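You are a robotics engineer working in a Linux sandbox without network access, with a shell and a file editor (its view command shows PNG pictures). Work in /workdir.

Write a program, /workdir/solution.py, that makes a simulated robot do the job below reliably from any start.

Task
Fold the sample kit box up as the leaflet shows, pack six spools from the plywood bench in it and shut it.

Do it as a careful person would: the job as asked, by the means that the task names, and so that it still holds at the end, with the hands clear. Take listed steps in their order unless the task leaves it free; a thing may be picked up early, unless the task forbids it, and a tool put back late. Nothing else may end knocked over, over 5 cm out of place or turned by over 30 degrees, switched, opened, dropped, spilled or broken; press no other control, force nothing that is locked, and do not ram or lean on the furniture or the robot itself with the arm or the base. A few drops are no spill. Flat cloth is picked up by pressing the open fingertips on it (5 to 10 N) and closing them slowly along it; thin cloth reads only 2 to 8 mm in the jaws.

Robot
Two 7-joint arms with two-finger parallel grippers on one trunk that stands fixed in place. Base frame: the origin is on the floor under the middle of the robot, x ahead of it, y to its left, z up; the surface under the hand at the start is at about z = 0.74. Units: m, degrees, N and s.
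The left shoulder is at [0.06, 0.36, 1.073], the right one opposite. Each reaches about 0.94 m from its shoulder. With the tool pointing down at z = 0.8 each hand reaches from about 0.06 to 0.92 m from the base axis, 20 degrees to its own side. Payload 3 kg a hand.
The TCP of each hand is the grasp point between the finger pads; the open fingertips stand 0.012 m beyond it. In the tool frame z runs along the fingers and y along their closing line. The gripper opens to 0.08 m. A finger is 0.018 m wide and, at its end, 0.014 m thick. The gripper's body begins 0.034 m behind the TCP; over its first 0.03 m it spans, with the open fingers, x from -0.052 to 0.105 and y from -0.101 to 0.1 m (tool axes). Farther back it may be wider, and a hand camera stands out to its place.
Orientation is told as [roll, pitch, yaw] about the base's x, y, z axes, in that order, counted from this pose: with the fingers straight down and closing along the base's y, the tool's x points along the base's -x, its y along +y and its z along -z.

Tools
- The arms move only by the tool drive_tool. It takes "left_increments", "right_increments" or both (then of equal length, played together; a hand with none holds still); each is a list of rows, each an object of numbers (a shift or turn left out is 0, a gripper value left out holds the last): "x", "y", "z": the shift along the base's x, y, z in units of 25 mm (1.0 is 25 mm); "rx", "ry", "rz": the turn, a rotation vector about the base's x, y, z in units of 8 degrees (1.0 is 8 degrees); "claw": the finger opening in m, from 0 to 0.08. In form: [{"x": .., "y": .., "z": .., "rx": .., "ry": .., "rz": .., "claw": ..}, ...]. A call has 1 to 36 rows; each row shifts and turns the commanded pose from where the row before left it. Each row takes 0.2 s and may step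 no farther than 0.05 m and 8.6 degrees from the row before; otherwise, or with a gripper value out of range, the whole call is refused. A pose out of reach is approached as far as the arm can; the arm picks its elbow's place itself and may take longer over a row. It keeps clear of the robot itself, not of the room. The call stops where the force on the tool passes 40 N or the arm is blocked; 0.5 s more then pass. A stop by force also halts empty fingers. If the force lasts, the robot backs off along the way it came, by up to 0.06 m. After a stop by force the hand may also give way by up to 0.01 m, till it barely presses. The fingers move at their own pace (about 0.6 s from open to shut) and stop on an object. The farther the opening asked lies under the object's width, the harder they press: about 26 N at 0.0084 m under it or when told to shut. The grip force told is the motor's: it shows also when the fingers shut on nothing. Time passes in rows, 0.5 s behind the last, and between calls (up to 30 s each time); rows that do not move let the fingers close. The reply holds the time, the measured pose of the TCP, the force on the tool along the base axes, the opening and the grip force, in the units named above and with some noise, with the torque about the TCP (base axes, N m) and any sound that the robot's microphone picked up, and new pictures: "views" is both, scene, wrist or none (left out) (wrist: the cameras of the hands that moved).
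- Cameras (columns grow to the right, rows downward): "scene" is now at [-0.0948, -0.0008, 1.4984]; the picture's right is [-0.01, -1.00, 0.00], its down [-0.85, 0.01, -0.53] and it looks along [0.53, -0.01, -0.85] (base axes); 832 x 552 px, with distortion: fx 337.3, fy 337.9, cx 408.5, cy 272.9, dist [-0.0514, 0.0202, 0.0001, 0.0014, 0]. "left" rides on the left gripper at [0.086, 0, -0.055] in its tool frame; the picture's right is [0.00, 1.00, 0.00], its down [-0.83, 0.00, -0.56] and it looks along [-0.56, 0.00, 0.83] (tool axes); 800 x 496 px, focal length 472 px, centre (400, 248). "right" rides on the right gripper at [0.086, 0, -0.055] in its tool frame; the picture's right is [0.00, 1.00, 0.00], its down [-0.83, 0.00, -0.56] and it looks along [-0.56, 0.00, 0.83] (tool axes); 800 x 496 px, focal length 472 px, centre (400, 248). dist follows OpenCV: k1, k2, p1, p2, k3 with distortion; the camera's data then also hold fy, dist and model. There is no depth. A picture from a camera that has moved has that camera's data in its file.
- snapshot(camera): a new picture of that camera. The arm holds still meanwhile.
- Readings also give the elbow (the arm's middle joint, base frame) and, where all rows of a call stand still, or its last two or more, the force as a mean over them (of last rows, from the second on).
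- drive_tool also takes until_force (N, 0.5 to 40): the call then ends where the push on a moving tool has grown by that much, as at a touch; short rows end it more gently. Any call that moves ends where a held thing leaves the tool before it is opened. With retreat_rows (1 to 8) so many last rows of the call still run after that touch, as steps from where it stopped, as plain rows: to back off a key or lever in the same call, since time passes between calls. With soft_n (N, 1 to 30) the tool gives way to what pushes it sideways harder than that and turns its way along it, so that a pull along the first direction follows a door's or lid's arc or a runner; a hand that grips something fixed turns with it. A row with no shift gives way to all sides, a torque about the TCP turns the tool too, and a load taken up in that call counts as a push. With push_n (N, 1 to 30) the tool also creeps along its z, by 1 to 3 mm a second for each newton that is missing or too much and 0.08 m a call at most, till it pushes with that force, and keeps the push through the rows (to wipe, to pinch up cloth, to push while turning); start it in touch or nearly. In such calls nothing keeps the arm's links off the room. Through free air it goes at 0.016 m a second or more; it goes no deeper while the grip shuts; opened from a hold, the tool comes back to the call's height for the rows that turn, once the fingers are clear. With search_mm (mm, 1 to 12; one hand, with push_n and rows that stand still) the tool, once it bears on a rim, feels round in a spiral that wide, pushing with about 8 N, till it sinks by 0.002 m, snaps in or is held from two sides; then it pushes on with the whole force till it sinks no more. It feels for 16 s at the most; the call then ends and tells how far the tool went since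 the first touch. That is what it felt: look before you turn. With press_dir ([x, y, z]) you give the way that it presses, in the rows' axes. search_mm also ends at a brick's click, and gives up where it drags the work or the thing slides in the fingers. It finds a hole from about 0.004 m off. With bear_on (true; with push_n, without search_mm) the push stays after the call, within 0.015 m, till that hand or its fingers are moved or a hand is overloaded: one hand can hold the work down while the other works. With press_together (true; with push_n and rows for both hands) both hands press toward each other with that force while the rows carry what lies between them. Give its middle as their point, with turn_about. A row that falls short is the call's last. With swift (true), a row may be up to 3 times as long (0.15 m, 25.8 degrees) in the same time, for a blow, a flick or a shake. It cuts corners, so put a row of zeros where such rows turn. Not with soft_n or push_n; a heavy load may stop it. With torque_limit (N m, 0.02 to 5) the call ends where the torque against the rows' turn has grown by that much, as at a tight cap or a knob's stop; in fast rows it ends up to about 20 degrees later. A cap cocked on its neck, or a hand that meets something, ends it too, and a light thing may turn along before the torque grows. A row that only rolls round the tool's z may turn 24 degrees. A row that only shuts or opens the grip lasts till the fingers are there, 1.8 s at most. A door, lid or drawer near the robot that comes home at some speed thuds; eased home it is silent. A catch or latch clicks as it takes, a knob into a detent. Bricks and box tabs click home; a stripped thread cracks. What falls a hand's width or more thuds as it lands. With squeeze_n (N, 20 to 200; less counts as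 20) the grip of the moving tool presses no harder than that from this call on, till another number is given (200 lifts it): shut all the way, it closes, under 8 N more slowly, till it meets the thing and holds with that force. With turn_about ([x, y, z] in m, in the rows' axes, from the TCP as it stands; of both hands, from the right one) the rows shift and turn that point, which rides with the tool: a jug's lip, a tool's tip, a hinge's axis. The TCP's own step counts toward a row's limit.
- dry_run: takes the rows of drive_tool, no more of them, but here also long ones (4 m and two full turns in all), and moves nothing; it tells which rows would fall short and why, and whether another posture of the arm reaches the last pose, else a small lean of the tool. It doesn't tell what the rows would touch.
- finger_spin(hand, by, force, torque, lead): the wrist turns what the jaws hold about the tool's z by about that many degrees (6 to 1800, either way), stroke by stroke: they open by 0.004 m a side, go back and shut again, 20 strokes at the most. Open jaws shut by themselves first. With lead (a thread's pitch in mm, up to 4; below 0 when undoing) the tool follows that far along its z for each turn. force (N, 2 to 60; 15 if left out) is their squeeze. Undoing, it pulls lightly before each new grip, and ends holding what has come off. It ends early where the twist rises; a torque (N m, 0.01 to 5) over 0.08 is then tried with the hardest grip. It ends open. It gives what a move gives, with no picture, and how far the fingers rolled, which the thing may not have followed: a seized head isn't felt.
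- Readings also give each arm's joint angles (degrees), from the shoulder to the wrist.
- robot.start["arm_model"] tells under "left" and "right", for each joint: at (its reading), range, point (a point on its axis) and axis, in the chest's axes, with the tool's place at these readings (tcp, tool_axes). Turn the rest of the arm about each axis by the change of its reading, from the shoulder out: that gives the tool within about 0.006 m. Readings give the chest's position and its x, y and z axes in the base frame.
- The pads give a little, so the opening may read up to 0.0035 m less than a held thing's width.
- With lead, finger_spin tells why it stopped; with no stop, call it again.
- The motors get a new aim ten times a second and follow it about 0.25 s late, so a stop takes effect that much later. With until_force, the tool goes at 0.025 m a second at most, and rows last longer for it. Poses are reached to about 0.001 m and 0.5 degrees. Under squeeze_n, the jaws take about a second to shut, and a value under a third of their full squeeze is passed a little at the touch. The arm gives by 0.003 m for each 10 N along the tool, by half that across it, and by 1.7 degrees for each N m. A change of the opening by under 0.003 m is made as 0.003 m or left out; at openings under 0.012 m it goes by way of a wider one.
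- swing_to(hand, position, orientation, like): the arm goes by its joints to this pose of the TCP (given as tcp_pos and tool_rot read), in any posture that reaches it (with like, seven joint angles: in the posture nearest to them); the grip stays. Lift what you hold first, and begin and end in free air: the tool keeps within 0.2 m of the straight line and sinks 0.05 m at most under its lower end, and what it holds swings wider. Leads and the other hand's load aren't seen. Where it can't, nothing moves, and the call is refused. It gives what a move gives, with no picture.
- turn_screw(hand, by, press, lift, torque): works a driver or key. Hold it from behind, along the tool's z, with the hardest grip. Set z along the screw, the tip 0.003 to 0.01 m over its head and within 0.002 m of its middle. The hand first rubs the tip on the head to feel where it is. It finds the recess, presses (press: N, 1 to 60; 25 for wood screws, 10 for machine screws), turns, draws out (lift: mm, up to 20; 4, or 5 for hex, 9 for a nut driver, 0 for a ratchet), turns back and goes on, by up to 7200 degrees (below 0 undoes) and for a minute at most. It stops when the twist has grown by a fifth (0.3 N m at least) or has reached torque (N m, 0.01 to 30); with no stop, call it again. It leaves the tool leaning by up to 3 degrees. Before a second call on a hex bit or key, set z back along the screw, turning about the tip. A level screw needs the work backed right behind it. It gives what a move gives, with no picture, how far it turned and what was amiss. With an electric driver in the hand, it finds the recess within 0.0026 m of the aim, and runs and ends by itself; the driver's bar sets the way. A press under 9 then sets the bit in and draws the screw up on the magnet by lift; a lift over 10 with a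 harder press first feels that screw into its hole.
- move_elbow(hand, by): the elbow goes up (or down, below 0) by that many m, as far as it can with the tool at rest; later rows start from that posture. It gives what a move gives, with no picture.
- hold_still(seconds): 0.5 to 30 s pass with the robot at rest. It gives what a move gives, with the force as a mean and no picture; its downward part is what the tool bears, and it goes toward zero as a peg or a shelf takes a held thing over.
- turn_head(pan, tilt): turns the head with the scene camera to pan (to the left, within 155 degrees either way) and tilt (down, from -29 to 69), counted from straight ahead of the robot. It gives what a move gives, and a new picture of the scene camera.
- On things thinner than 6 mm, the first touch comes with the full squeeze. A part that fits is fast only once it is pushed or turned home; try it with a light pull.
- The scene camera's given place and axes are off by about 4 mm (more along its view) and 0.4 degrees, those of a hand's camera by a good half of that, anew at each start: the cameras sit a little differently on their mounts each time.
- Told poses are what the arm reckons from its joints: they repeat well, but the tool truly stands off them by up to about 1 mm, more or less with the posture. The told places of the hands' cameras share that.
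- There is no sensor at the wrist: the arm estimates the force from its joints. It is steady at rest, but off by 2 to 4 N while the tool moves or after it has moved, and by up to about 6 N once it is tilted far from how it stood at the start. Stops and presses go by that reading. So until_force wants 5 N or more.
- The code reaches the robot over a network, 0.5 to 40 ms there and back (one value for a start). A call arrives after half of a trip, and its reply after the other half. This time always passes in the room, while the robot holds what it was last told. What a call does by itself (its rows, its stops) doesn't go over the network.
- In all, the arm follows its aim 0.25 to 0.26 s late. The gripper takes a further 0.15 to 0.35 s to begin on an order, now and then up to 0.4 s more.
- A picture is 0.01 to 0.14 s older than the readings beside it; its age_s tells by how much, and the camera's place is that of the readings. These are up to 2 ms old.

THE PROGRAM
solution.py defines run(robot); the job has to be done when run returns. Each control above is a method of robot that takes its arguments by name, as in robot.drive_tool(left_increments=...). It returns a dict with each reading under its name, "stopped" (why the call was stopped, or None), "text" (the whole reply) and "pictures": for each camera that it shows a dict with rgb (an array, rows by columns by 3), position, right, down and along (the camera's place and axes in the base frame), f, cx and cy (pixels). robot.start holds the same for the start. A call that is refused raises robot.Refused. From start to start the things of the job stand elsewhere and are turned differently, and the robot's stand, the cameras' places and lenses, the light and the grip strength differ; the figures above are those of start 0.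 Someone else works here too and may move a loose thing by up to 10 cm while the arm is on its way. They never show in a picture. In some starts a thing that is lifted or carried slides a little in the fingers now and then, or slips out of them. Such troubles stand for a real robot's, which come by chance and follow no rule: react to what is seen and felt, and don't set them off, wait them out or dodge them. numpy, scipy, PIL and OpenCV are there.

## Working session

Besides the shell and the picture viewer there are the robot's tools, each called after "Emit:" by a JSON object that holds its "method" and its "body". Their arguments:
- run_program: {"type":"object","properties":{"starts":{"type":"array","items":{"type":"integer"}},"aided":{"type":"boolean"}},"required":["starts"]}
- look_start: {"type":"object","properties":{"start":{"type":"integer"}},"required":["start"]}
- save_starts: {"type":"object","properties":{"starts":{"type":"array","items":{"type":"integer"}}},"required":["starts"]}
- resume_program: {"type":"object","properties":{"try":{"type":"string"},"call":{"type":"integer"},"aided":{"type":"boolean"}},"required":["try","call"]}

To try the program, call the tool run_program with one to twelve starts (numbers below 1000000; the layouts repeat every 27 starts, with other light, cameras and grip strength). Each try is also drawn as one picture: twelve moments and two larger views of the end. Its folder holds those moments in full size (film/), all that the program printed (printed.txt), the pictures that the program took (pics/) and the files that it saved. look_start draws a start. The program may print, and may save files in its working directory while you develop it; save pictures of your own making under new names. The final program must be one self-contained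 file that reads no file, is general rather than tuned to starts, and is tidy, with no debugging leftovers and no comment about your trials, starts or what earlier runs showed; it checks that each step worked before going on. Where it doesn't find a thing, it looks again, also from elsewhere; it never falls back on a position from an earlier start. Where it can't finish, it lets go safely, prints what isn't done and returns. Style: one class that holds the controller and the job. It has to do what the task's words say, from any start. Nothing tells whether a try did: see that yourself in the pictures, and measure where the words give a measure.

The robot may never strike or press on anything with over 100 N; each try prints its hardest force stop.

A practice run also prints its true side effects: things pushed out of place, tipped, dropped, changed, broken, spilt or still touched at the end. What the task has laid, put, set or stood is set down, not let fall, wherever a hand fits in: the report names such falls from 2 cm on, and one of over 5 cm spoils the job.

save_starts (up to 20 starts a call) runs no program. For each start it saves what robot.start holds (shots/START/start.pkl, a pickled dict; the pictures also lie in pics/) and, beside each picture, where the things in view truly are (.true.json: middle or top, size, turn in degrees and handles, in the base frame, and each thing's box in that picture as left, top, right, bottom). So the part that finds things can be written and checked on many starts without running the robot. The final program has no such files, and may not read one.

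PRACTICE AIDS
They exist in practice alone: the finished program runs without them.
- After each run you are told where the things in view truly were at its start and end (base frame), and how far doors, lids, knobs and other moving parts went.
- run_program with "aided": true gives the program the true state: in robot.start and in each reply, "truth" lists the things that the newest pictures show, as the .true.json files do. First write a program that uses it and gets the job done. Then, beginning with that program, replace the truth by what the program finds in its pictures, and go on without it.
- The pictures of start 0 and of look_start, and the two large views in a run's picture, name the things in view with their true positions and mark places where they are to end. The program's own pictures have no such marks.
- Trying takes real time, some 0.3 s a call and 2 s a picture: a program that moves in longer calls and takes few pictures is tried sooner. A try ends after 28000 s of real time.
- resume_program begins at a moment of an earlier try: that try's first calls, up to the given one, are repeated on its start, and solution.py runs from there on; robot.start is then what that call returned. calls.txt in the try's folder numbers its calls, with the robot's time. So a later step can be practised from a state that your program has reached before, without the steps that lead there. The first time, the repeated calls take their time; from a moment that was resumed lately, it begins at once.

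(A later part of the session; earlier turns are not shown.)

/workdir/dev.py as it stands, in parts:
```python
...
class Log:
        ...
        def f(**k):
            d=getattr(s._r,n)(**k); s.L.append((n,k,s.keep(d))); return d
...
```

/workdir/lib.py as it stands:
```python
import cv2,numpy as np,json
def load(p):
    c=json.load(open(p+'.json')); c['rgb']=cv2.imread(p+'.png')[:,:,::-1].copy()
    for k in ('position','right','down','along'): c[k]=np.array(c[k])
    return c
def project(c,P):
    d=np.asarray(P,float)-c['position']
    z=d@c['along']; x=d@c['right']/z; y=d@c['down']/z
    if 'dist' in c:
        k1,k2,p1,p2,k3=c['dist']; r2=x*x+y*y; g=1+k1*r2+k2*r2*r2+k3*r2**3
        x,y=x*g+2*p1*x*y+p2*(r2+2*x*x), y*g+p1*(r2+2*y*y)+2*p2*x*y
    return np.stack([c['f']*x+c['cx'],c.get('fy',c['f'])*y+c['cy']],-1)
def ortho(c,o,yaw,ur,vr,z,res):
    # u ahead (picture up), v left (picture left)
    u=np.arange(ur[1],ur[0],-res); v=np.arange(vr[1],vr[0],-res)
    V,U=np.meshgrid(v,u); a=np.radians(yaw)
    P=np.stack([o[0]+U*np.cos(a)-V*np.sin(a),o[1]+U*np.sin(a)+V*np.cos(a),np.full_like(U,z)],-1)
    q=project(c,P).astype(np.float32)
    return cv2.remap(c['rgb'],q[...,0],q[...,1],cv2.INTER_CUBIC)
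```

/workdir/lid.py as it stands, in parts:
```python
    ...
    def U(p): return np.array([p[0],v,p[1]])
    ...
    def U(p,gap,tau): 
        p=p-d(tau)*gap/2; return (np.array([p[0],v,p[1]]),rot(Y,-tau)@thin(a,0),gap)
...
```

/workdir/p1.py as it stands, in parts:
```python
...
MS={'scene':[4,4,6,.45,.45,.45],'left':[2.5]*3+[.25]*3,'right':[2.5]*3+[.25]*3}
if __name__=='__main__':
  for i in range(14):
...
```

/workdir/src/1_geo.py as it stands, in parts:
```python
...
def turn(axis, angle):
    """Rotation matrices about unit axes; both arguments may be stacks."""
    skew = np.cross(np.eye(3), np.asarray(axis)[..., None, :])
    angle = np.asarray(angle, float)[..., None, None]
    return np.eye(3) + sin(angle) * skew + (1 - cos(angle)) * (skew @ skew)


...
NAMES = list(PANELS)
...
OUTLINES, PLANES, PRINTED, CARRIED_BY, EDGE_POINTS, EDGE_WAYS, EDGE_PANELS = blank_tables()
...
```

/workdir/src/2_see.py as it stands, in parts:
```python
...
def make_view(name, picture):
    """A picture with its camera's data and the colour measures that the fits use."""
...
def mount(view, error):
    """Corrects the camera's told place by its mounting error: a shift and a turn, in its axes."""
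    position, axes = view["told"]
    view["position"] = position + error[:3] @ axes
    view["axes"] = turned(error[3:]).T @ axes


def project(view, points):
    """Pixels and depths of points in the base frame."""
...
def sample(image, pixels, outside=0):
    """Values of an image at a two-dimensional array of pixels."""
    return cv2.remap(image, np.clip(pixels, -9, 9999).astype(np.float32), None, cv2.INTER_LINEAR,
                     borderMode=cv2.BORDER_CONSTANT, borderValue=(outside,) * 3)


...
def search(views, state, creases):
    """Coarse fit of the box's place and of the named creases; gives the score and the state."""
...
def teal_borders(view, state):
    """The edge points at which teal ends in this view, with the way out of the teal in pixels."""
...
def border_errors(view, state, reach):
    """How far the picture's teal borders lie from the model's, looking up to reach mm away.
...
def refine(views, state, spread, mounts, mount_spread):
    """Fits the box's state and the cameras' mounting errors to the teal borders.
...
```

View /workdir/tmp/a.png

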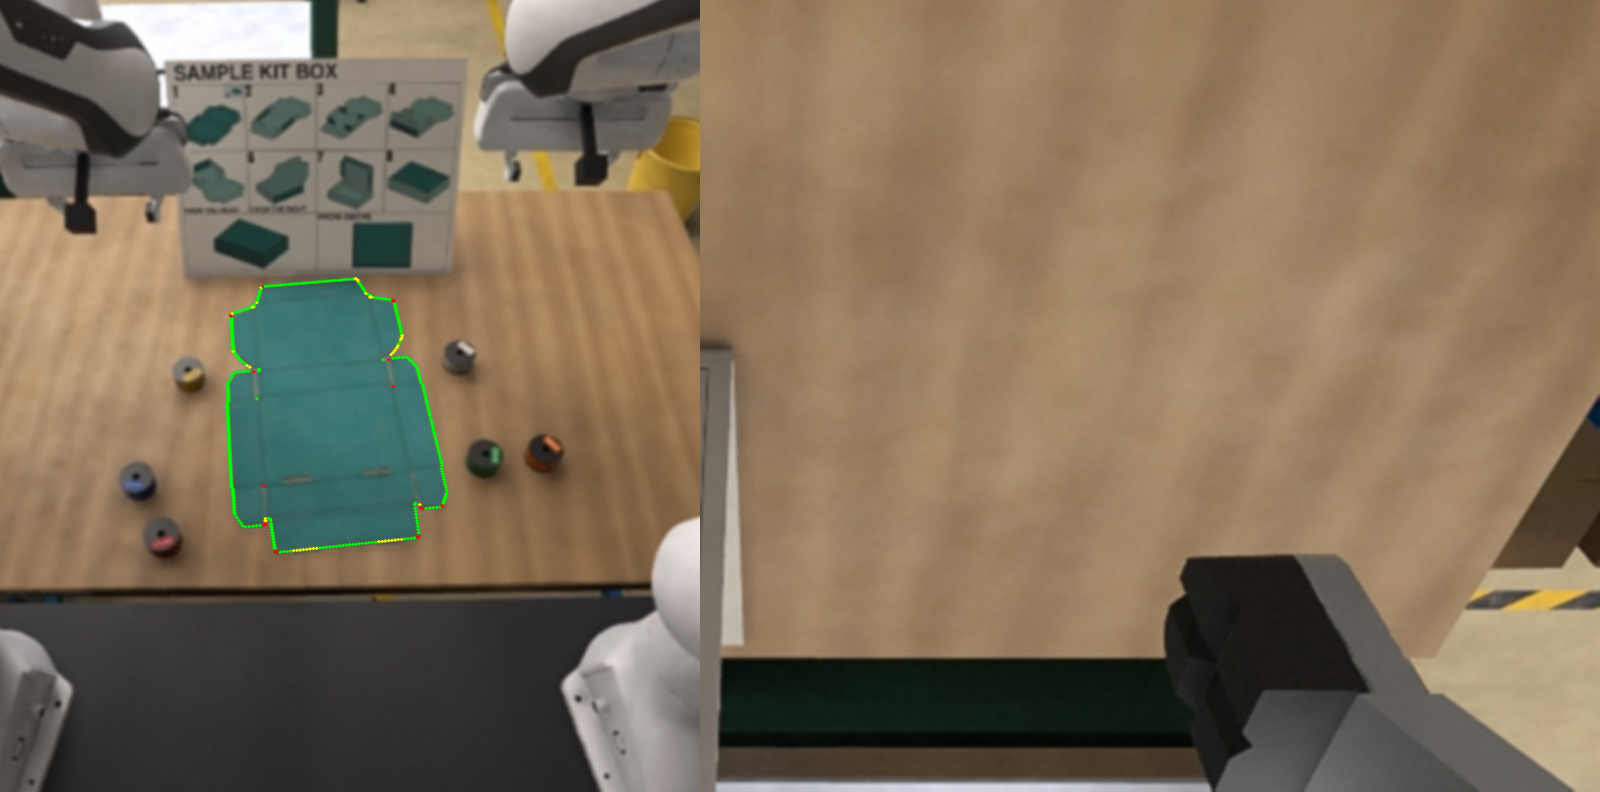

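```bash
cd /workdir && cat > p2.py <<'E'
from p1 import *
import glob
res=0.4; u=np.arange(295,-180,-res); v=np.arange(150,-150,-res); Vv,U=np.meshgrid(v,u); acc=np.zeros(U.shape+(3,)); W=np.zeros(U.shape)
sets=[[make_view(n,p) for n,p in pickle.load(open('shots/%d/start.pkl'%i,'rb'))['pictures'].items()] for i in range(14)]
def lv(f):
    return make_view(f.split('_')[-1],lib.load(f))
for V in sets:
    for w in V: mount(w,np.zeros(6))
    st=np.zeros(18); st[:3]=450,0,740
    sc,st=search([w for w in V if w['name']=='scene'],st,[])
    st,M,ex,ma=refine(V,st,np.r_[30,30,1,15,[0.03]*14],{n:np.zeros(6) for n in MS},MS)
    P=np.stack([U,Vv,U*0+2.7],-1)@turn(Z,st[3]).T+st[:3]
    for w in V:
        if w['name']=='scene': continue
        px,d=project(w,P); ok=sample(w['teal']*0+1,px)>0.99; ok&=px[...,1]<370
        c=sample(w['colours'],px); c=c/np.median(w['colours'])*100
        wt=ok/d**4; acc+=c*wt[...,None]; W+=wt
im=np.clip(acc/np.maximum(W,1e-20)[...,None],0,255).astype(np.uint8)[...,::-1].copy()
for o in OUTLINES:
    cv2.polylines(im,[(np.c_[150-o[:,1],295-o[:,0]]/res*16).astype(np.int32)],True,(0,0,255),1,cv2.LINE_AA,4)
cv2.imwrite('tmp/a.png',im)
E
python3 p2.py
```

```text
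(no output)
```

View /workdir/tmp/a.png

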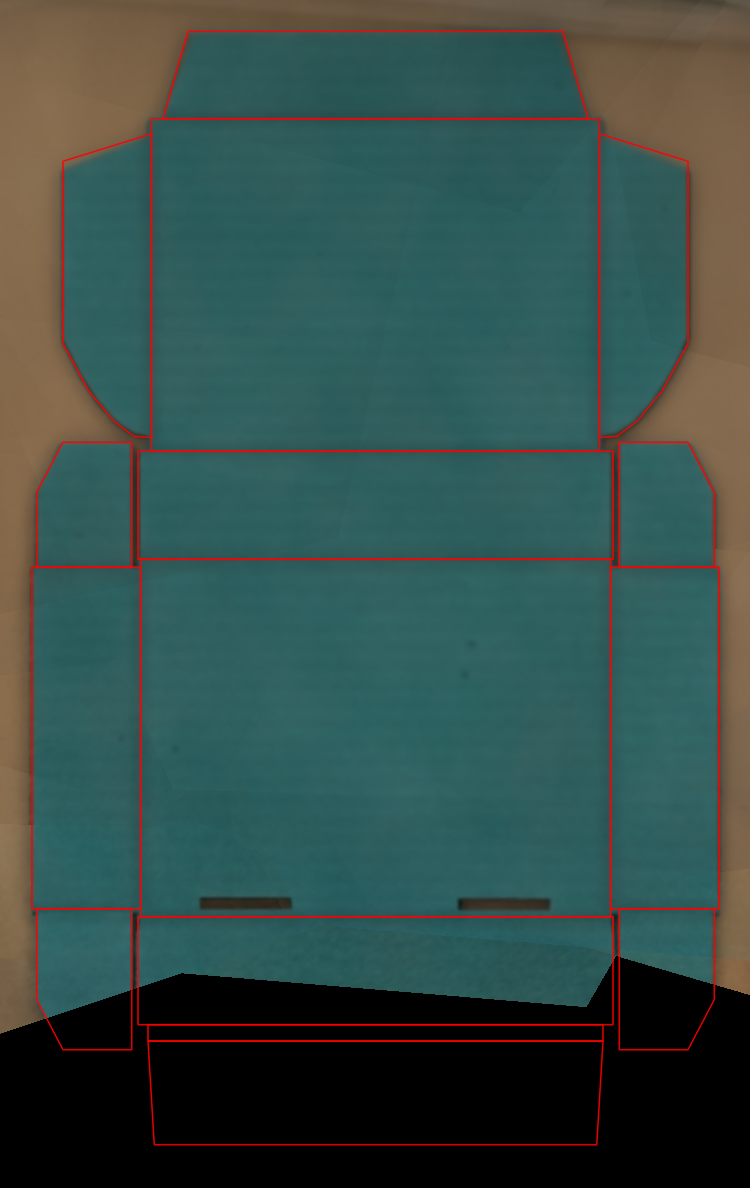

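```bash
cd /workdir && cat > p3.py <<'E'
from p1 import *
from collections import defaultdict
def collect(acc,V,st):
    for w in V:
        ch,n=teal_borders(w,st)
        if not len(ch): continue
        e=border_errors(w,st,4)
        for c,x in zip(ch,e[0]):
            if not np.isnan(x):
                p=EDGE_POINTS[c]; nm=NAMES[EDGE_PANELS[c]]; g=-1 if 'right' in nm else 1; wy=EDGE_WAYS[c]*[1,g,1]
                acc[(w['name']=='scene',nm.replace('left ','').replace('right ',''),tuple(wy[:2].round(2).tolist()))].append((p[0],p[1]*g,x))
def show(acc):
    for k in sorted(acc):
        A=np.array(acc[k])
        if len(A)<25: continue
        t=A[:,:2]@k[2]; o=np.argsort(t); parts=np.array_split(o,3)
        print(k,len(A),' '.join('(%.0f,%.0f):%.2f'%(*A[p,:2].mean(0),np.median(A[p,2])) for p in parts))
if __name__=='__main__':
  acc=defaultdict(list)
  for i in range(14):
    V=[make_view(n,p) for n,p in pickle.load(open('shots/%d/start.pkl'%i,'rb'))['pictures'].items()]
    for w in V: mount(w,np.zeros(6))
    st=np.zeros(18); st[:3]=450,0,740
    sc,st=search([w for w in V if w['name']=='scene'],st,[])
    st,M,ex,ma=refine(V,st,np.r_[30,30,1,15,[0.03]*14],{n:np.zeros(6) for n in MS},MS)
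    collect(acc,V,st)
  show(acc)
E
python3 p3.py
```

```text
(False, 'back ear', (-1.0, -0.0)) 177 (94,136):0.12 (84,136):0.11 (74,136):0.14
(False, 'back ear', (-0.89, 0.46)) 146 (115,127):0.26 (108,130):0.16 (102,134):0.03
(False, 'back ear', (0.0, 1.0)) 177 (118,102):-0.04 (118,111):-0.07 (118,120):-0.08
(False, 'back ear', (1.0, 0.0)) 294 (78,98):-0.14 (95,98):-0.16 (111,98):-0.12
(False, 'back wall', (-1.0, 0.0)) 135 (108,-95):-0.78 (94,-95):-0.77 (80,-95):-0.75
(False, 'back wall', (0.0, -1.0)) 31 (115,93):0.16 (115,-19):0.13 (115,-93):0.14
(False, 'back wall', (1.0, 0.0)) 105 (79,95):-0.65 (93,95):-0.69 (108,95):-0.70
(False, 'flap', (-0.96, -0.27)) 217 (277,-77):-1.05 (266,-80):-0.44 (254,-83):-0.00
(False, 'flap', (0.0, -1.0)) 836 (283,45):0.05 (283,-6):0.06 (283,-51):0.04
(False, 'flap', (0.96, -0.27)) 214 (254,83):0.03 (265,80):-0.43 (277,77):-1.16
(False, 'front ear', (1.0, -0.0)) 38 (-95,136):-0.06 (-82,136):-0.04 (-74,136):-0.01
(False, 'lid', (-1.0, 0.0)) 41 (246,-90):0.52 (244,-90):0.85 (126,-90):0.66
(False, 'lid', (0.0, -1.0)) 44 (248,88):0.30 (248,-6):0.32 (248,-88):0.46
(False, 'lid', (1.0, 0.0)) 43 (142,90):0.72 (244,90):0.84 (246,90):0.70
(False, 'side', (-1.0, -0.0)) 485 (53,137):0.10 (17,137):0.09 (-30,137):0.02
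(False, 'wing', (0.07, 1.0)) 32 (120,93):-0.27 (120,93):-0.03 (120,93):-0.48
(False, 'wing', (0.3, -0.95)) 376 (233,119):-1.98 (236,107):-1.10 (240,96):-0.45
(False, 'wing', (0.6, 0.8)) 66 (122,99):-0.52 (124,101):-0.28 (125,103):-0.22
(False, 'wing', (0.77, 0.64)) 101 (129,106):-0.21 (133,110):0.09 (137,113):-0.12
(False, 'wing', (0.88, 0.48)) 172 (142,117):-0.17 (148,120):-0.03 (154,123):-0.23
(False, 'wing', (1.0, -0.0)) 696 (170,125):0.10 (194,125):0.12 (217,125):0.12
(True, 'back ear', (-1.0, 0.0)) 273 (93,136):-0.33 (84,136):-0.22 (74,136):0.17
(True, 'back ear', (-0.89, 0.46)) 140 (115,127):0.36 (108,130):0.45 (102,134):0.00
(True, 'back ear', (0.0, 1.0)) 139 (118,106):-0.06 (118,114):0.46 (118,121):0.40
(True, 'flap', (-0.96, -0.27)) 134 (277,-77):-1.53 (265,-80):-0.58 (254,-83):0.27
(True, 'flap', (0.0, -1.0)) 508 (283,48):0.28 (283,-1):0.21 (283,-50):0.25
(True, 'flap', (0.96, -0.27)) 140 (254,83):0.28 (265,80):-0.53 (277,77):-1.18
(True, 'front ear', (-1.0, 0.0)) 55 (-117,98):-2.16 (-119,98):-1.67 (-121,98):-1.67
(True, 'front ear', (0.0, 1.0)) 148 (-125,105):-0.14 (-125,113):-0.05 (-125,121):-0.30
(True, 'front ear', (0.89, 0.46)) 177 (-121,127):-0.24 (-114,131):-0.08 (-108,134):-0.35
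(True, 'front ear', (1.0, 0.0)) 331 (-99,136):-0.14 (-87,136):-0.05 (-75,136):0.08
(True, 'inner wall', (-1.0, -0.06)) 205 (-128,91):0.11 (-141,90):0.19 (-153,89):0.11
(True, 'inner wall', (0.0, -1.0)) 596 (-163,58):2.26 (-163,0):0.15 (-163,-57):2.12
(True, 'inner wall', (1.0, -0.06)) 174 (-153,-89):0.17 (-140,-90):0.20 (-128,-91):-0.06
(True, 'lid', (-1.0, 0.0)) 50 (246,-90):0.11 (221,-90):1.24 (117,-90):0.59
(True, 'lid', (0.0, -1.0)) 28 (248,88):0.41 (248,-10):0.07 (248,-88):0.43
(True, 'lid', (1.0, 0.0)) 60 (118,90):1.09 (218,90):1.34 (246,90):0.66
(True, 'side', (-1.0, 0.0)) 1297 (46,137):-0.18 (1,137):-0.12 (-45,137):-0.12
(True, 'wing', (0.3, -0.95)) 243 (233,118):-1.23 (236,107):-0.51 (240,95):0.33
(True, 'wing', (0.77, 0.64)) 84 (129,106):-1.73 (133,110):-1.14 (137,113):-1.16
(True, 'wing', (0.88, 0.48)) 165 (142,116):-1.11 (148,120):-1.05 (154,123):-1.40
(True, 'wing', (1.0, 0.0)) 687 (169,125):-0.40 (192,125):-0.25 (215,125):-0.30
```

```bash
cd /workdir && ls runs/027_start0 runs/028_start0; for r in 024 025 026 027 028; do echo "--- $r"; sed -n '/^def run/,$p' runs/${r}_start0/solution.py 2>/dev/null | cut -c1-240; done; echo; cat runs/027_start0/printed.txt | cut -c1-200;  cat runs/028_start0/printed.txt | head -14| cut -c1-200
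```

```text
runs/027_start0:
calls.txt
film
film.png
pics
printed.txt
solution.py

runs/028_start0:
calls.txt
film
film.png
pics
printed.txt
solution.py
--- 024
def run(robot):
    c=C(robot)
    try:
        c.sync()
        c.go(left=[((120,78,110),thin('left'),50)],right=[((-120,-100,110),hand(90),0)])
        front(c,'right'); c.go(right=[((-60,-150,150),hand(90),0)],views='both')
    except Abort: print('abort')
--- 025
def run(robot):
    c=C(robot); h='right'
    try:
        c.sync(); R=c.B.T@c.cmd[h][1]; t=c.tip(h)
        for i in range(1,7):
            mv(c,h,[(t+[0,0,2.5*i],R)],step=0.001,hold=3,views='wrist')
    except Abort: print('abort')
--- 026
def run(robot):
    c=C(robot); h='right'; o='left'
    try:
        c.sync(); R=thin(h,10); v=-50; du=-1; z0=0
        def S(f,r,clear,squeeze=0):
            p=chain(90,90,f,r); u0=-73.5-clear
            return (np.array([(p[0]+u0)/2+du,v,p[1]+z0]),R,max(0,p[0]-u0-squeeze))
        mv(c,h,[S(0,28,3),S(10,30,3),S(20,32,2)],step=0.003,views='wrist')
        mv(c,h,[S(30,34,1),S(40,35,0),S(50,36,0),S(60,37,0,2)],step=0.003,views='wrist')
        mv(c,h,[S(68,37,0,8),S(74,36.5,0,9)],step=0.002,views='wrist')
        mv(c,h,[S(82,36,0,9),S(90,35.5,0,10)],step=0.002,hold=3,views='wrist')
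        p=S(90,35.5,0)[0]
        mv(c,h,[(p+[-3,0,0],R,0)],step=0.001,hold=3,views='wrist')
        mv(c,h,[(p,R,24)],hold=4); mv(c,h,[(p+[0,0,60],R,24)],views='wrist')
        mv(c,o,rise(c,o)); c.go(right=[((-60,-150,150),hand(90),0)],views='both')
    except Abort: print('abort')
--- 027
def run(robot):
    c=C(robot); h='right'; o='left'
    try:
        c.sync(); R=thin(h,10); v=-50; du=0; z0=0
        def S(f,r,clear,squeeze=0):
            p=chain(90,90,f,r); u0=-73.5-clear
            return (np.array([(p[0]+u0)/2+du,v,p[1]+z0]),R,max(0,p[0]-u0-squeeze))
        mv(c,o,[((49,7,-4),hand(0,28,Y),30,3)])
        mv(c,h,[S(60,37,3),S(66,37,3)],step=0.003,views='wrist')
        p=S(66,37,0)[0]
        mv(c,h,[(p,R,0)],hold=3,views='wrist',may_stop=True)
        p=S(90,36,0)[0]
        mv(c,h,[(p,R,0)],step=0.002,hold=3,views='wrist',may_stop=True)
        mv(c,h,[(p+[-3,0,0],R,0)],step=0.001,hold=3,views='wrist',may_stop=True)
        mv(c,h,[(p,R,24)],hold=4); mv(c,h,[(p+[0,0,60],R,24)],views='wrist')
        mv(c,o,rise(c,o)); c.go(right=[((-60,-150,150),hand(90),0)],views='both')
    except Abort: print('abort')
--- 028
def run(robot):
    c=C(robot); h='right'; o='left'
    try:
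        c.sync()
        c.swing('left',(0,150,130),hand(0),20)
        R=thin(h,0)
        mv(c,h,[((-64,-45,80),R,0),((-64,-45,52),R,0)],views='wrist')
        for z in (46,43,40,37): mv(c,h,[((-64,-45,z),R,0,2)],views='wrist')
        mv(c,h,rise(c,h,100),views='both')
        c.swing('right',(150,-160,120),hand(0),20); c.sync()
        raise_lid(c,'right')
    except Abort: print('abort')

t190.9 l tip[50.4  5.1  7.3] F[-2.9  5.5 33.3] o30.1 39 cam/l7
t192.3 r tip[-61.8 -49.2  12.5] F[2.2 1.9 1.8] o28.2 40 cam/l7
    BOX [0.402, -0.024, 0.741] -85.0 t0, FW=89.3, IN=57.0, TOP=97.5, lbe=84.3, ls=90.8, rbe=85.4, rfe=89.5, rs=90.2
t193.6 r tip[-62.4 -50.   11.9] F[-5.3 -1.1  2.4] o19.8 42 cam/l7
    BOX [0.402, -0.024, 0.741] -85.0 t0, FW=90.3, TOP=82.3, lbe=84.3, ls=90.8, rbe=85.4, rfe=89.8, rs=90.1
t195.6 r tip[-68.1 -50.1  11.8] F[ 0.9 -0.4 10.3] o9.0 45 cam/l7
    BOX [0.402, -0.024, 0.741] -85.0 t0, FW=89.9, TOP=71.6, lbe=84.3, ls=90.8, rbe=85.4, rfe=89.6, rs=89.3
t197.3 r tip[-68.1 -50.   11.8] F[9.1 2.7 9. ] o9.0 45 cam/l7
    BOX [0.402, -0.024, 0.741] -85.0 t0, FW=89.9, TOP=71.8, lbe=84.3, ls=90.8, rbe=85.4, rfe=89.6, rs=89.3
t198.8 r tip[-68.6 -49.9   8.3] F[ 0.2  0.7 -0.3] o24.0 45 cam/l7
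t199.7 r tip[-68.8 -49.8  68.3] F[-1.2  1.1 -2. ] o24.0 54 l7/hand
    BOX [0.402, -0.024, 0.741] -85.0 t0, FW=89.5, IN=101.6, TOP=77.3, lbe=84.4, ls=90.8, rbe=85.4, rfe=89.6, rs=89.3
t201.1 l tip[50.9  5.  68.5] F[1.  2.4 1.5] o30.4 44 cam/l7
t202.6 r tip[ -60.7 -150.6  148.8] F[-0.8  0.2 -1.4] o0.0 115 l7/hand
    BOX [0.402, -0.024, 0.742] -85.0 t0, FW=89.5, IN=101.3, TOP=77.5, lbe=84.3, ls=90.7, rbe=85.4, rs=89.3
t204.7 l tip[  0.1 150.3 129.8] F[1.5 0.7 1. ] o30.4 168 hand/l7
   like [-64.  20.  94. 153. -38.  34.  68.] got [-64.5, 19.6, 93.8, 153.6, -37.1, 33.4, 66.8]
t206.4 r tip[-63.3 -44.7  51.8] F[-1.6  1.1  0.2] o0.0 59 hand/l7
    BOX [0.402, -0.024, 0.742] -85.0 t0, FW=89.5, IN=101.3, TOP=77.5, lbe=84.3, ls=90.7, rbe=85.4, rfe=89.5, rs=89.3
t207.5 r tip[-63.6 -44.7  47.2] F[-1.1 -0.6  1.8] o0.0 heard: click, click 59 hand/l7
    BOX [0.402, -0.024, 0.741] -85.0 t0, FW=89.4, IN=98.3, TOP=80.6, lbe=84.3, ls=90.7, rbe=85.4, rfe=89.5, rs=89.3
t208.5 r tip[-63.1 -44.6  46.8] F[-2.1 -1.9  8.4] o0.0 58 hand/l7
    BOX [0.402, -0.024, 0.741] -85.0 t0, FW=90.1, IN=98.3, TOP=80.6, lbe=84.3, ls=90.7, rbe=85.4, rfe=89.6, rs=89.3
t209.4 r tip[-62.6 -44.6  46.1] F[-2.  -3.5 16.8] o0.0 58 hand/l7
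    BOX [0.402, -0.024, 0.741] -85.0 t0, FW=90.6, IN=92.3, TOP=86.7, lbe=84.3, ls=90.7, rbe=85.4, rfe=90.0, rs=89.3
t210.3 r tip[-62.4 -44.6  45.6] F[-3.5 -5.3 24. ] o0.0 58 hand/l7
    BOX [0.402, -0.023, 0.741] -85.0 t0, FW=90.6, IN=88.3, TOP=90.8, lbe=84.3, ls=90.7, rbe=85.4, rfe=90.1, rs=89.3
t211.4 r tip[-61.3 -44.5 100.4] F[-1.2 -0.1 -1.3] o0.0 59 hand/l7
    BOX [0.402, -0.024, 0.741] -85.0 t0, FW=89.3, IN=88.3, TOP=90.7, lbe=84.3, ls=90.7, rbe=85.4, rfe=89.5, rs=89.3
```

```bash
cd /workdir && cat runs/024_start0/printed.txt | cut -c1-220; sed -n 75,140p sim.py | cut -c1-220; cat t5.py
```

```text
t151.8 l tip[121.5  78.6 109.8] F[2.  1.7 0.2] o50.6 r tip[-120.3 -100.   110.2] F[ 0.6 -1.1 -0.8] o0.0 126 plate/l7
t156.7 l tip[ 50.3   7.3 110.4] F[2.6 1.1 0.5] o50.6 102 cam/l7
   like [-25.  65.  73. 110. -42.  73.  72.] got [-24.4, 63.5, 71.7, 110.0, -40.0, 72.0, 70.8]
t160.1 r tip[-144.9  -69.8  109.9] F[-1.2  0.1 -0.1] o0.0 106 cam/l7
   like [103. -18. -62. 168. -39.  26. -17.] got [99.7, -17.0, -58.3, 168.3, -35.6, 24.9, -19.7]
t164.0 l tip[50.3  8.1  7. ] F[-5.  10.1 33. ] o30.4 r tip[-145.5  -50.     3. ] F[-1.3  0.5 11.6] o0.0 99 cam/l7
t165.9 r tip[-181.1  -49.6    1.6] F[-0.  -0.1  2.1] o0.0 131 cam/l7
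t167.0 r tip[-177.8  -49.7    1. ] F[-6.3 -0.5  5.1] o0.0 128 cam/l7
edge [-163.8  -50.     0. ] -0.20000000000000018
t172.9 r tip[-123.6  -50.5   81.8] F[-5.7 -1.   4. ] o0.0 102 l7/hand
    BOX [0.401, -0.023, 0.741] -84.0 t0, FW=46.4, IN=13.7, TOP=17.2, lbe=84.4, lfe=86.3, ls=89.6, rfe=85.3, rs=86.2
t176.2 r tip[-181.4  -50.    22. ] F[-1.8  0.5 -1.2] o0.0 145 cam/l7
    BOX [0.401, -0.023, 0.741] -84.0 t0, FW=19.5, IN=-0.9, TOP=2.6, lbe=84.4, lfe=85.7, ls=89.6
t181.6 r tip[-92.  -50.   80.3] F[-3.4  0.8  0. ] o39.4 79 l7/hand
    BOX [0.402, -0.023, 0.741] -84.0 t0, FW=90.6, IN=6.7, TOP=12.6, lbe=84.4, ls=89.5, rfe=90.1, rs=85.8
t182.8 r tip[-77.1 -49.9  71.5] F[-4.1  1.5  2.7] o39.4 64 l7/hand
    BOX [0.402, -0.023, 0.741] -84.0 t0, FW=90.7, IN=12.5, TOP=35.6, lbe=84.4, ls=89.5, rfe=91.3, rs=85.8
t184.5 r tip[-63.3 -49.9  48.9] F[-4.   0.4  5.4] o39.4 51 l7/hand
    BOX [0.402, -0.024, 0.741] -84.0 t0, FW=90.8, IN=11.0, TOP=78.8, lbe=84.4, ls=89.4, rfe=96.1, rs=87.6
t186.8 r tip[-56.6 -50.4  38.1] F[-0.3  0.   5.9] o36.5 46 l7/hand
    BOX [0.402, -0.024, 0.741] -84.0 t0, FW=90.7, IN=13.6, TOP=96.4, lbe=84.4, ls=90.2, rfe=94.3, rs=90.5
t188.5 r tip[-58.5 -50.3  25.4] F[ 1.2 -0.4  6.5] o28.8 47 l7/hand
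    BOX [0.402, -0.024, 0.741] -84.0 t0, FW=90.7, IN=42.2, TOP=98.5, lbe=84.5, ls=90.4, rfe=92.7, rs=90.6
t191.2 r tip[-61.4 -50.4  21.1] F[11.2 -1.8 14.2] o19.2 51 cam/l7
    BOX [0.402, -0.024, 0.741] -84.0 t0, FW=88.5, IN=60.7, TOP=97.1, lbe=84.5, ls=90.4, rfe=89.5, rs=90.6
t192.9 r tip[-62.5 -50.1  20.8] F[15.1  0.5 15.6] o18.6 51 cam/l7
    BOX [0.401, -0.024, 0.741] -85.0 t0, FW=88.5, IN=61.9, TOP=96.2, lbe=84.5, ls=90.4, rfe=89.5, rs=90.6
t197.8 r tip[-62.4 -50.1  21.8] F[ 1.1 -1.2  2.1] o24.0 52 cam/l7
t198.7 r tip[-69.5 -50.1  74.1] F[-1.   0.6 -1.3] o23.7 58 l7/hand
    BOX [0.4, -0.024, 0.741] -85.0 t0, FW=51.7, IN=35.4, TOP=55.7, lbe=84.6, ls=90.3, rfe=85.9, rs=88.4
t200.2 l tip[51.7  5.7 70.1] F[1.4 2.4 0.5] o30.4 51 cam/l7
    BOX [0.4, -0.024, 0.742] -85.0 t0, FW=51.7, IN=35.4, TOP=55.7, lbe=84.5, ls=88.5, rbe=85.4, rfe=85.8, rs=88.3
t201.9 r tip[ -60.4 -150.9  150.1] F[-1.5  0.5 -0.8] o0.0 114 l7/hand
    BOX [0.4, -0.024, 0.742] -85.0 t0, FW=51.7, IN=35.4, lbe=84.5, ls=88.5, rbe=85.4, rs=88.3
        q=d.qpos[s.qa]; s.peak=np.maximum(s.peak,q)
        over=np.maximum(s.peak-0.253,0); s.rest=np.maximum(s.rest,0.56*over); s.rest+=np.maximum(0.69*(q-0.253)-s.rest,0)*0.01/3.3
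        m.qpos_spring[s.qa]=s.rest; m.jnt_stiffness[s.ji]=s.k0/s.K*1.4/(0.253+0.44*over)
        if s.latch and not d.eq_active[2] and all(abs(s.angle(n)-90)<t for n,t in (('FW',4),)) and s.angle('TOP')+s.angle('IN')>175: d.eq_active[2:5]=1; print('   click')
        s.fmax=max(s.fmax,*[np.linalg.norm(s.force(h)) for h in s.cmd])
        for g in d.contact.geom[:d.ncon]:
            n=[m.geom(i).name or m.body(m.geom_bodyid[i]).name for i in g]
            hand=[x.startswith(('left_','right_')) for x in n]; fing=[x[-3:] in ('_f0','_f1') for x in n]
            if all(hand) or any(a and not b for a,b in zip(hand,fing)) or ('leaflet' in n): s.hits.setdefault(tuple(sorted(n)),round(d.time,1))
    def run(s,t):
        for _ in range(round(t/0.01)): s.tick()
    def angle(s,n): return float(np.degrees(s.d.joint(n).qpos[0]))
    def force(s,h):
        a=0 if h=='left' else 7
        return -np.array([s.d.actuator_force[a+i]+s.d.joint('%s%d'%(h,i)).qfrc_passive[0]*0 for i in range(3)])
    def read(s,stopped=None,views=None):
        d=s.d; r={'t':d.time,'stopped':stopped,'text':'PEAK %d'%s.fmax if s.fmax>24 else '','pictures':{}}
        s.fmax=0
        for h in ('left','right'):
            b=d.body(h); r[h+'_tcp_pos']=b.xpos.copy(); r[h+'_tool_rot']=Rot.from_matrix(b.xmat.reshape(3,3)@R0).as_euler('xyz',degrees=True)
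            r[h+'_wrist_force']=s.force(h); r[h+'_opening']=2*float(d.joint(h+'_f0').qpos[0]); r[h+'_grasp_force']=abs(d.actuator_force[6 if h=='left' else 13])/2
        b=d.body('box'); M=b.xmat.reshape(3,3)
        r['truth']=[{'name':'sample kit box','centre':b.xpos.round(4).tolist(),'yaw':round(np.degrees(np.arctan2(M[1,0],M[0,0]))-90,2),'tilt':round(np.degrees(np.arccos(min(1,M[2,2]))),1)}]+[{'name':'sample kit box '+n,'
        if views: r['pictures']={'x':1}; s.shot()
        return r
    def drive_tool(s,left_increments=None,right_increments=None,views=None,until_force=None,**k):
        P={h:r for h,r in (('left',left_increments),('right',right_increments)) if r}
        for i in range(len(next(iter(P.values())))):
            D={}
            for h,r in P.items():
                r=r[i]; dp=np.array([r.get(a,0) for a in 'xyz'])*0.025; w=np.array([r.get('r'+a,0) for a in 'xyz'])*8
                assert np.linalg.norm(dp)<=0.05 and np.linalg.norm(w)<=8.6
                if 'claw' in r: s.claw[h]=r['claw']
                D[h]=(dp/20,Rot.from_rotvec(w/20,degrees=True).as_matrix())
            for _ in range(20):
                for h,(dp,dR) in D.items(): s.cmd[h][0]=s.cmd[h][0]+dp; s.cmd[h][1]=dR@s.cmd[h][1]
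                s.tick()
            if s.every and i%s.every==s.every-1: s.shot()
        s.run(0.5); return s.read(None,views)
    def hold_still(s,seconds):
        s.run(min(seconds,1)); q=s.d.qpos[s.qa]; t=max(seconds-1,0)
        s.rest+=np.maximum(0.69*(q-0.253)-s.rest,0)*(1-np.exp(-t/3.3)); s.d.time+=t; s.run(0.3); return s.read()
    def snapshot(s,camera): return s.read(None,'x')
    def faces(s):
        if hasattr(s,'_f'): return s._f
        m=s.m; s._f=[]
            z=m.geom_size[g]; t=m.geom_type[g]
            if t==6: V=np.array([(a,b,c) for a in (-1,1) for b in (-1,1) for c in (-1,1)])*z
            elif t==5: V=np.array([(z[0]*np.cos(a),z[0]*np.sin(a),c*z[1]) for a in np.arange(12)*np.pi/6 for c in (-1,1)])
            else: i=m.geom_dataid[g]; V=m.mesh_vert[m.mesh_vertadr[i]:m.mesh_vertadr[i]+m.mesh_vertnum[i]].astype(float)
            E=ConvexHull(V).equations; E=E[np.unique(E.round(3),axis=0,return_index=True)[1]]
            s._f.append([(V[np.abs(V@e[:3]+e[3])<2e-5],e[:3]) for e in E])
        return s._f
    hide=False; every=0; view=(-60,25); zoom=1100; at=(20,0,60)
    def shot(s,view=None,W=400,H=300):
        az,el=np.radians(view or s.view); al=s.B0@np.array([np.cos(el)*np.cos(az),np.cos(el)*np.sin(az),-np.sin(el)])
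        ri=np.cross(al,[0,0,1]); ri/=np.linalg.norm(ri); dn=np.cross(al,ri); M=np.array([ri,dn,al])*s.zoom; c=s.o0+s.B0@np.array(s.at)/1000
        im=np.full((H,W,3),255,np.uint8); zb=np.full((H,W),1e9); yy,xx=np.mgrid[:H,:W]
        for g,F in enumerate(s.faces()):
            if s.hide and s.m.geom(g).name.startswith(('left_','right_')): continue
            Rg=s.d.geom_xmat[g].reshape(3,3); pg=s.d.geom_xpos[g]
            for V,n in F:
                n=Rg@n; nv=M@n/s.zoom
                if nv[2]>-0.01 or len(V)<3: continue
                q=(V@Rg.T+pg-c)@M.T+[W/2,H/2,0]; hull=cv2.convexHull(np.round(q[:,:2]*16).astype(np.int32))
from sim import *
from arm import *
import pickle
for f in 'dev steps lid flow'.split(): exec(open(f+'.py').read())
s=Sim(mu=float(sys.argv[1]),muf=float(sys.argv[2])); s.view=(-80,10); s.zoom=1300; s.at=(30,0,90)
if 'new' in sys.argv:
    s.restore('front'); c=C(s); c.sync(); c.go(right=[((60,-180,150),hand(90),0)]); lid_up(c,'right'); s.save('wing1')
    s.restore('wing1'); c=C(s); c.sync(); wing2(c,'left'); c.go(right=rise(c,'right',90),left=[((100,200,220),fork('left'),0)]); s.save('flap'); s.frames=[]
s.m.body_mass[s.m.body('box').id]+=0.1; s.restore('flap'); c=C(s); c.sync()
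try: c.label('shut'); shut(c,'left')
finally: s.film(n=4); pickle.dump(c.rec,open('tmp/rec.pkl','wb'))
```

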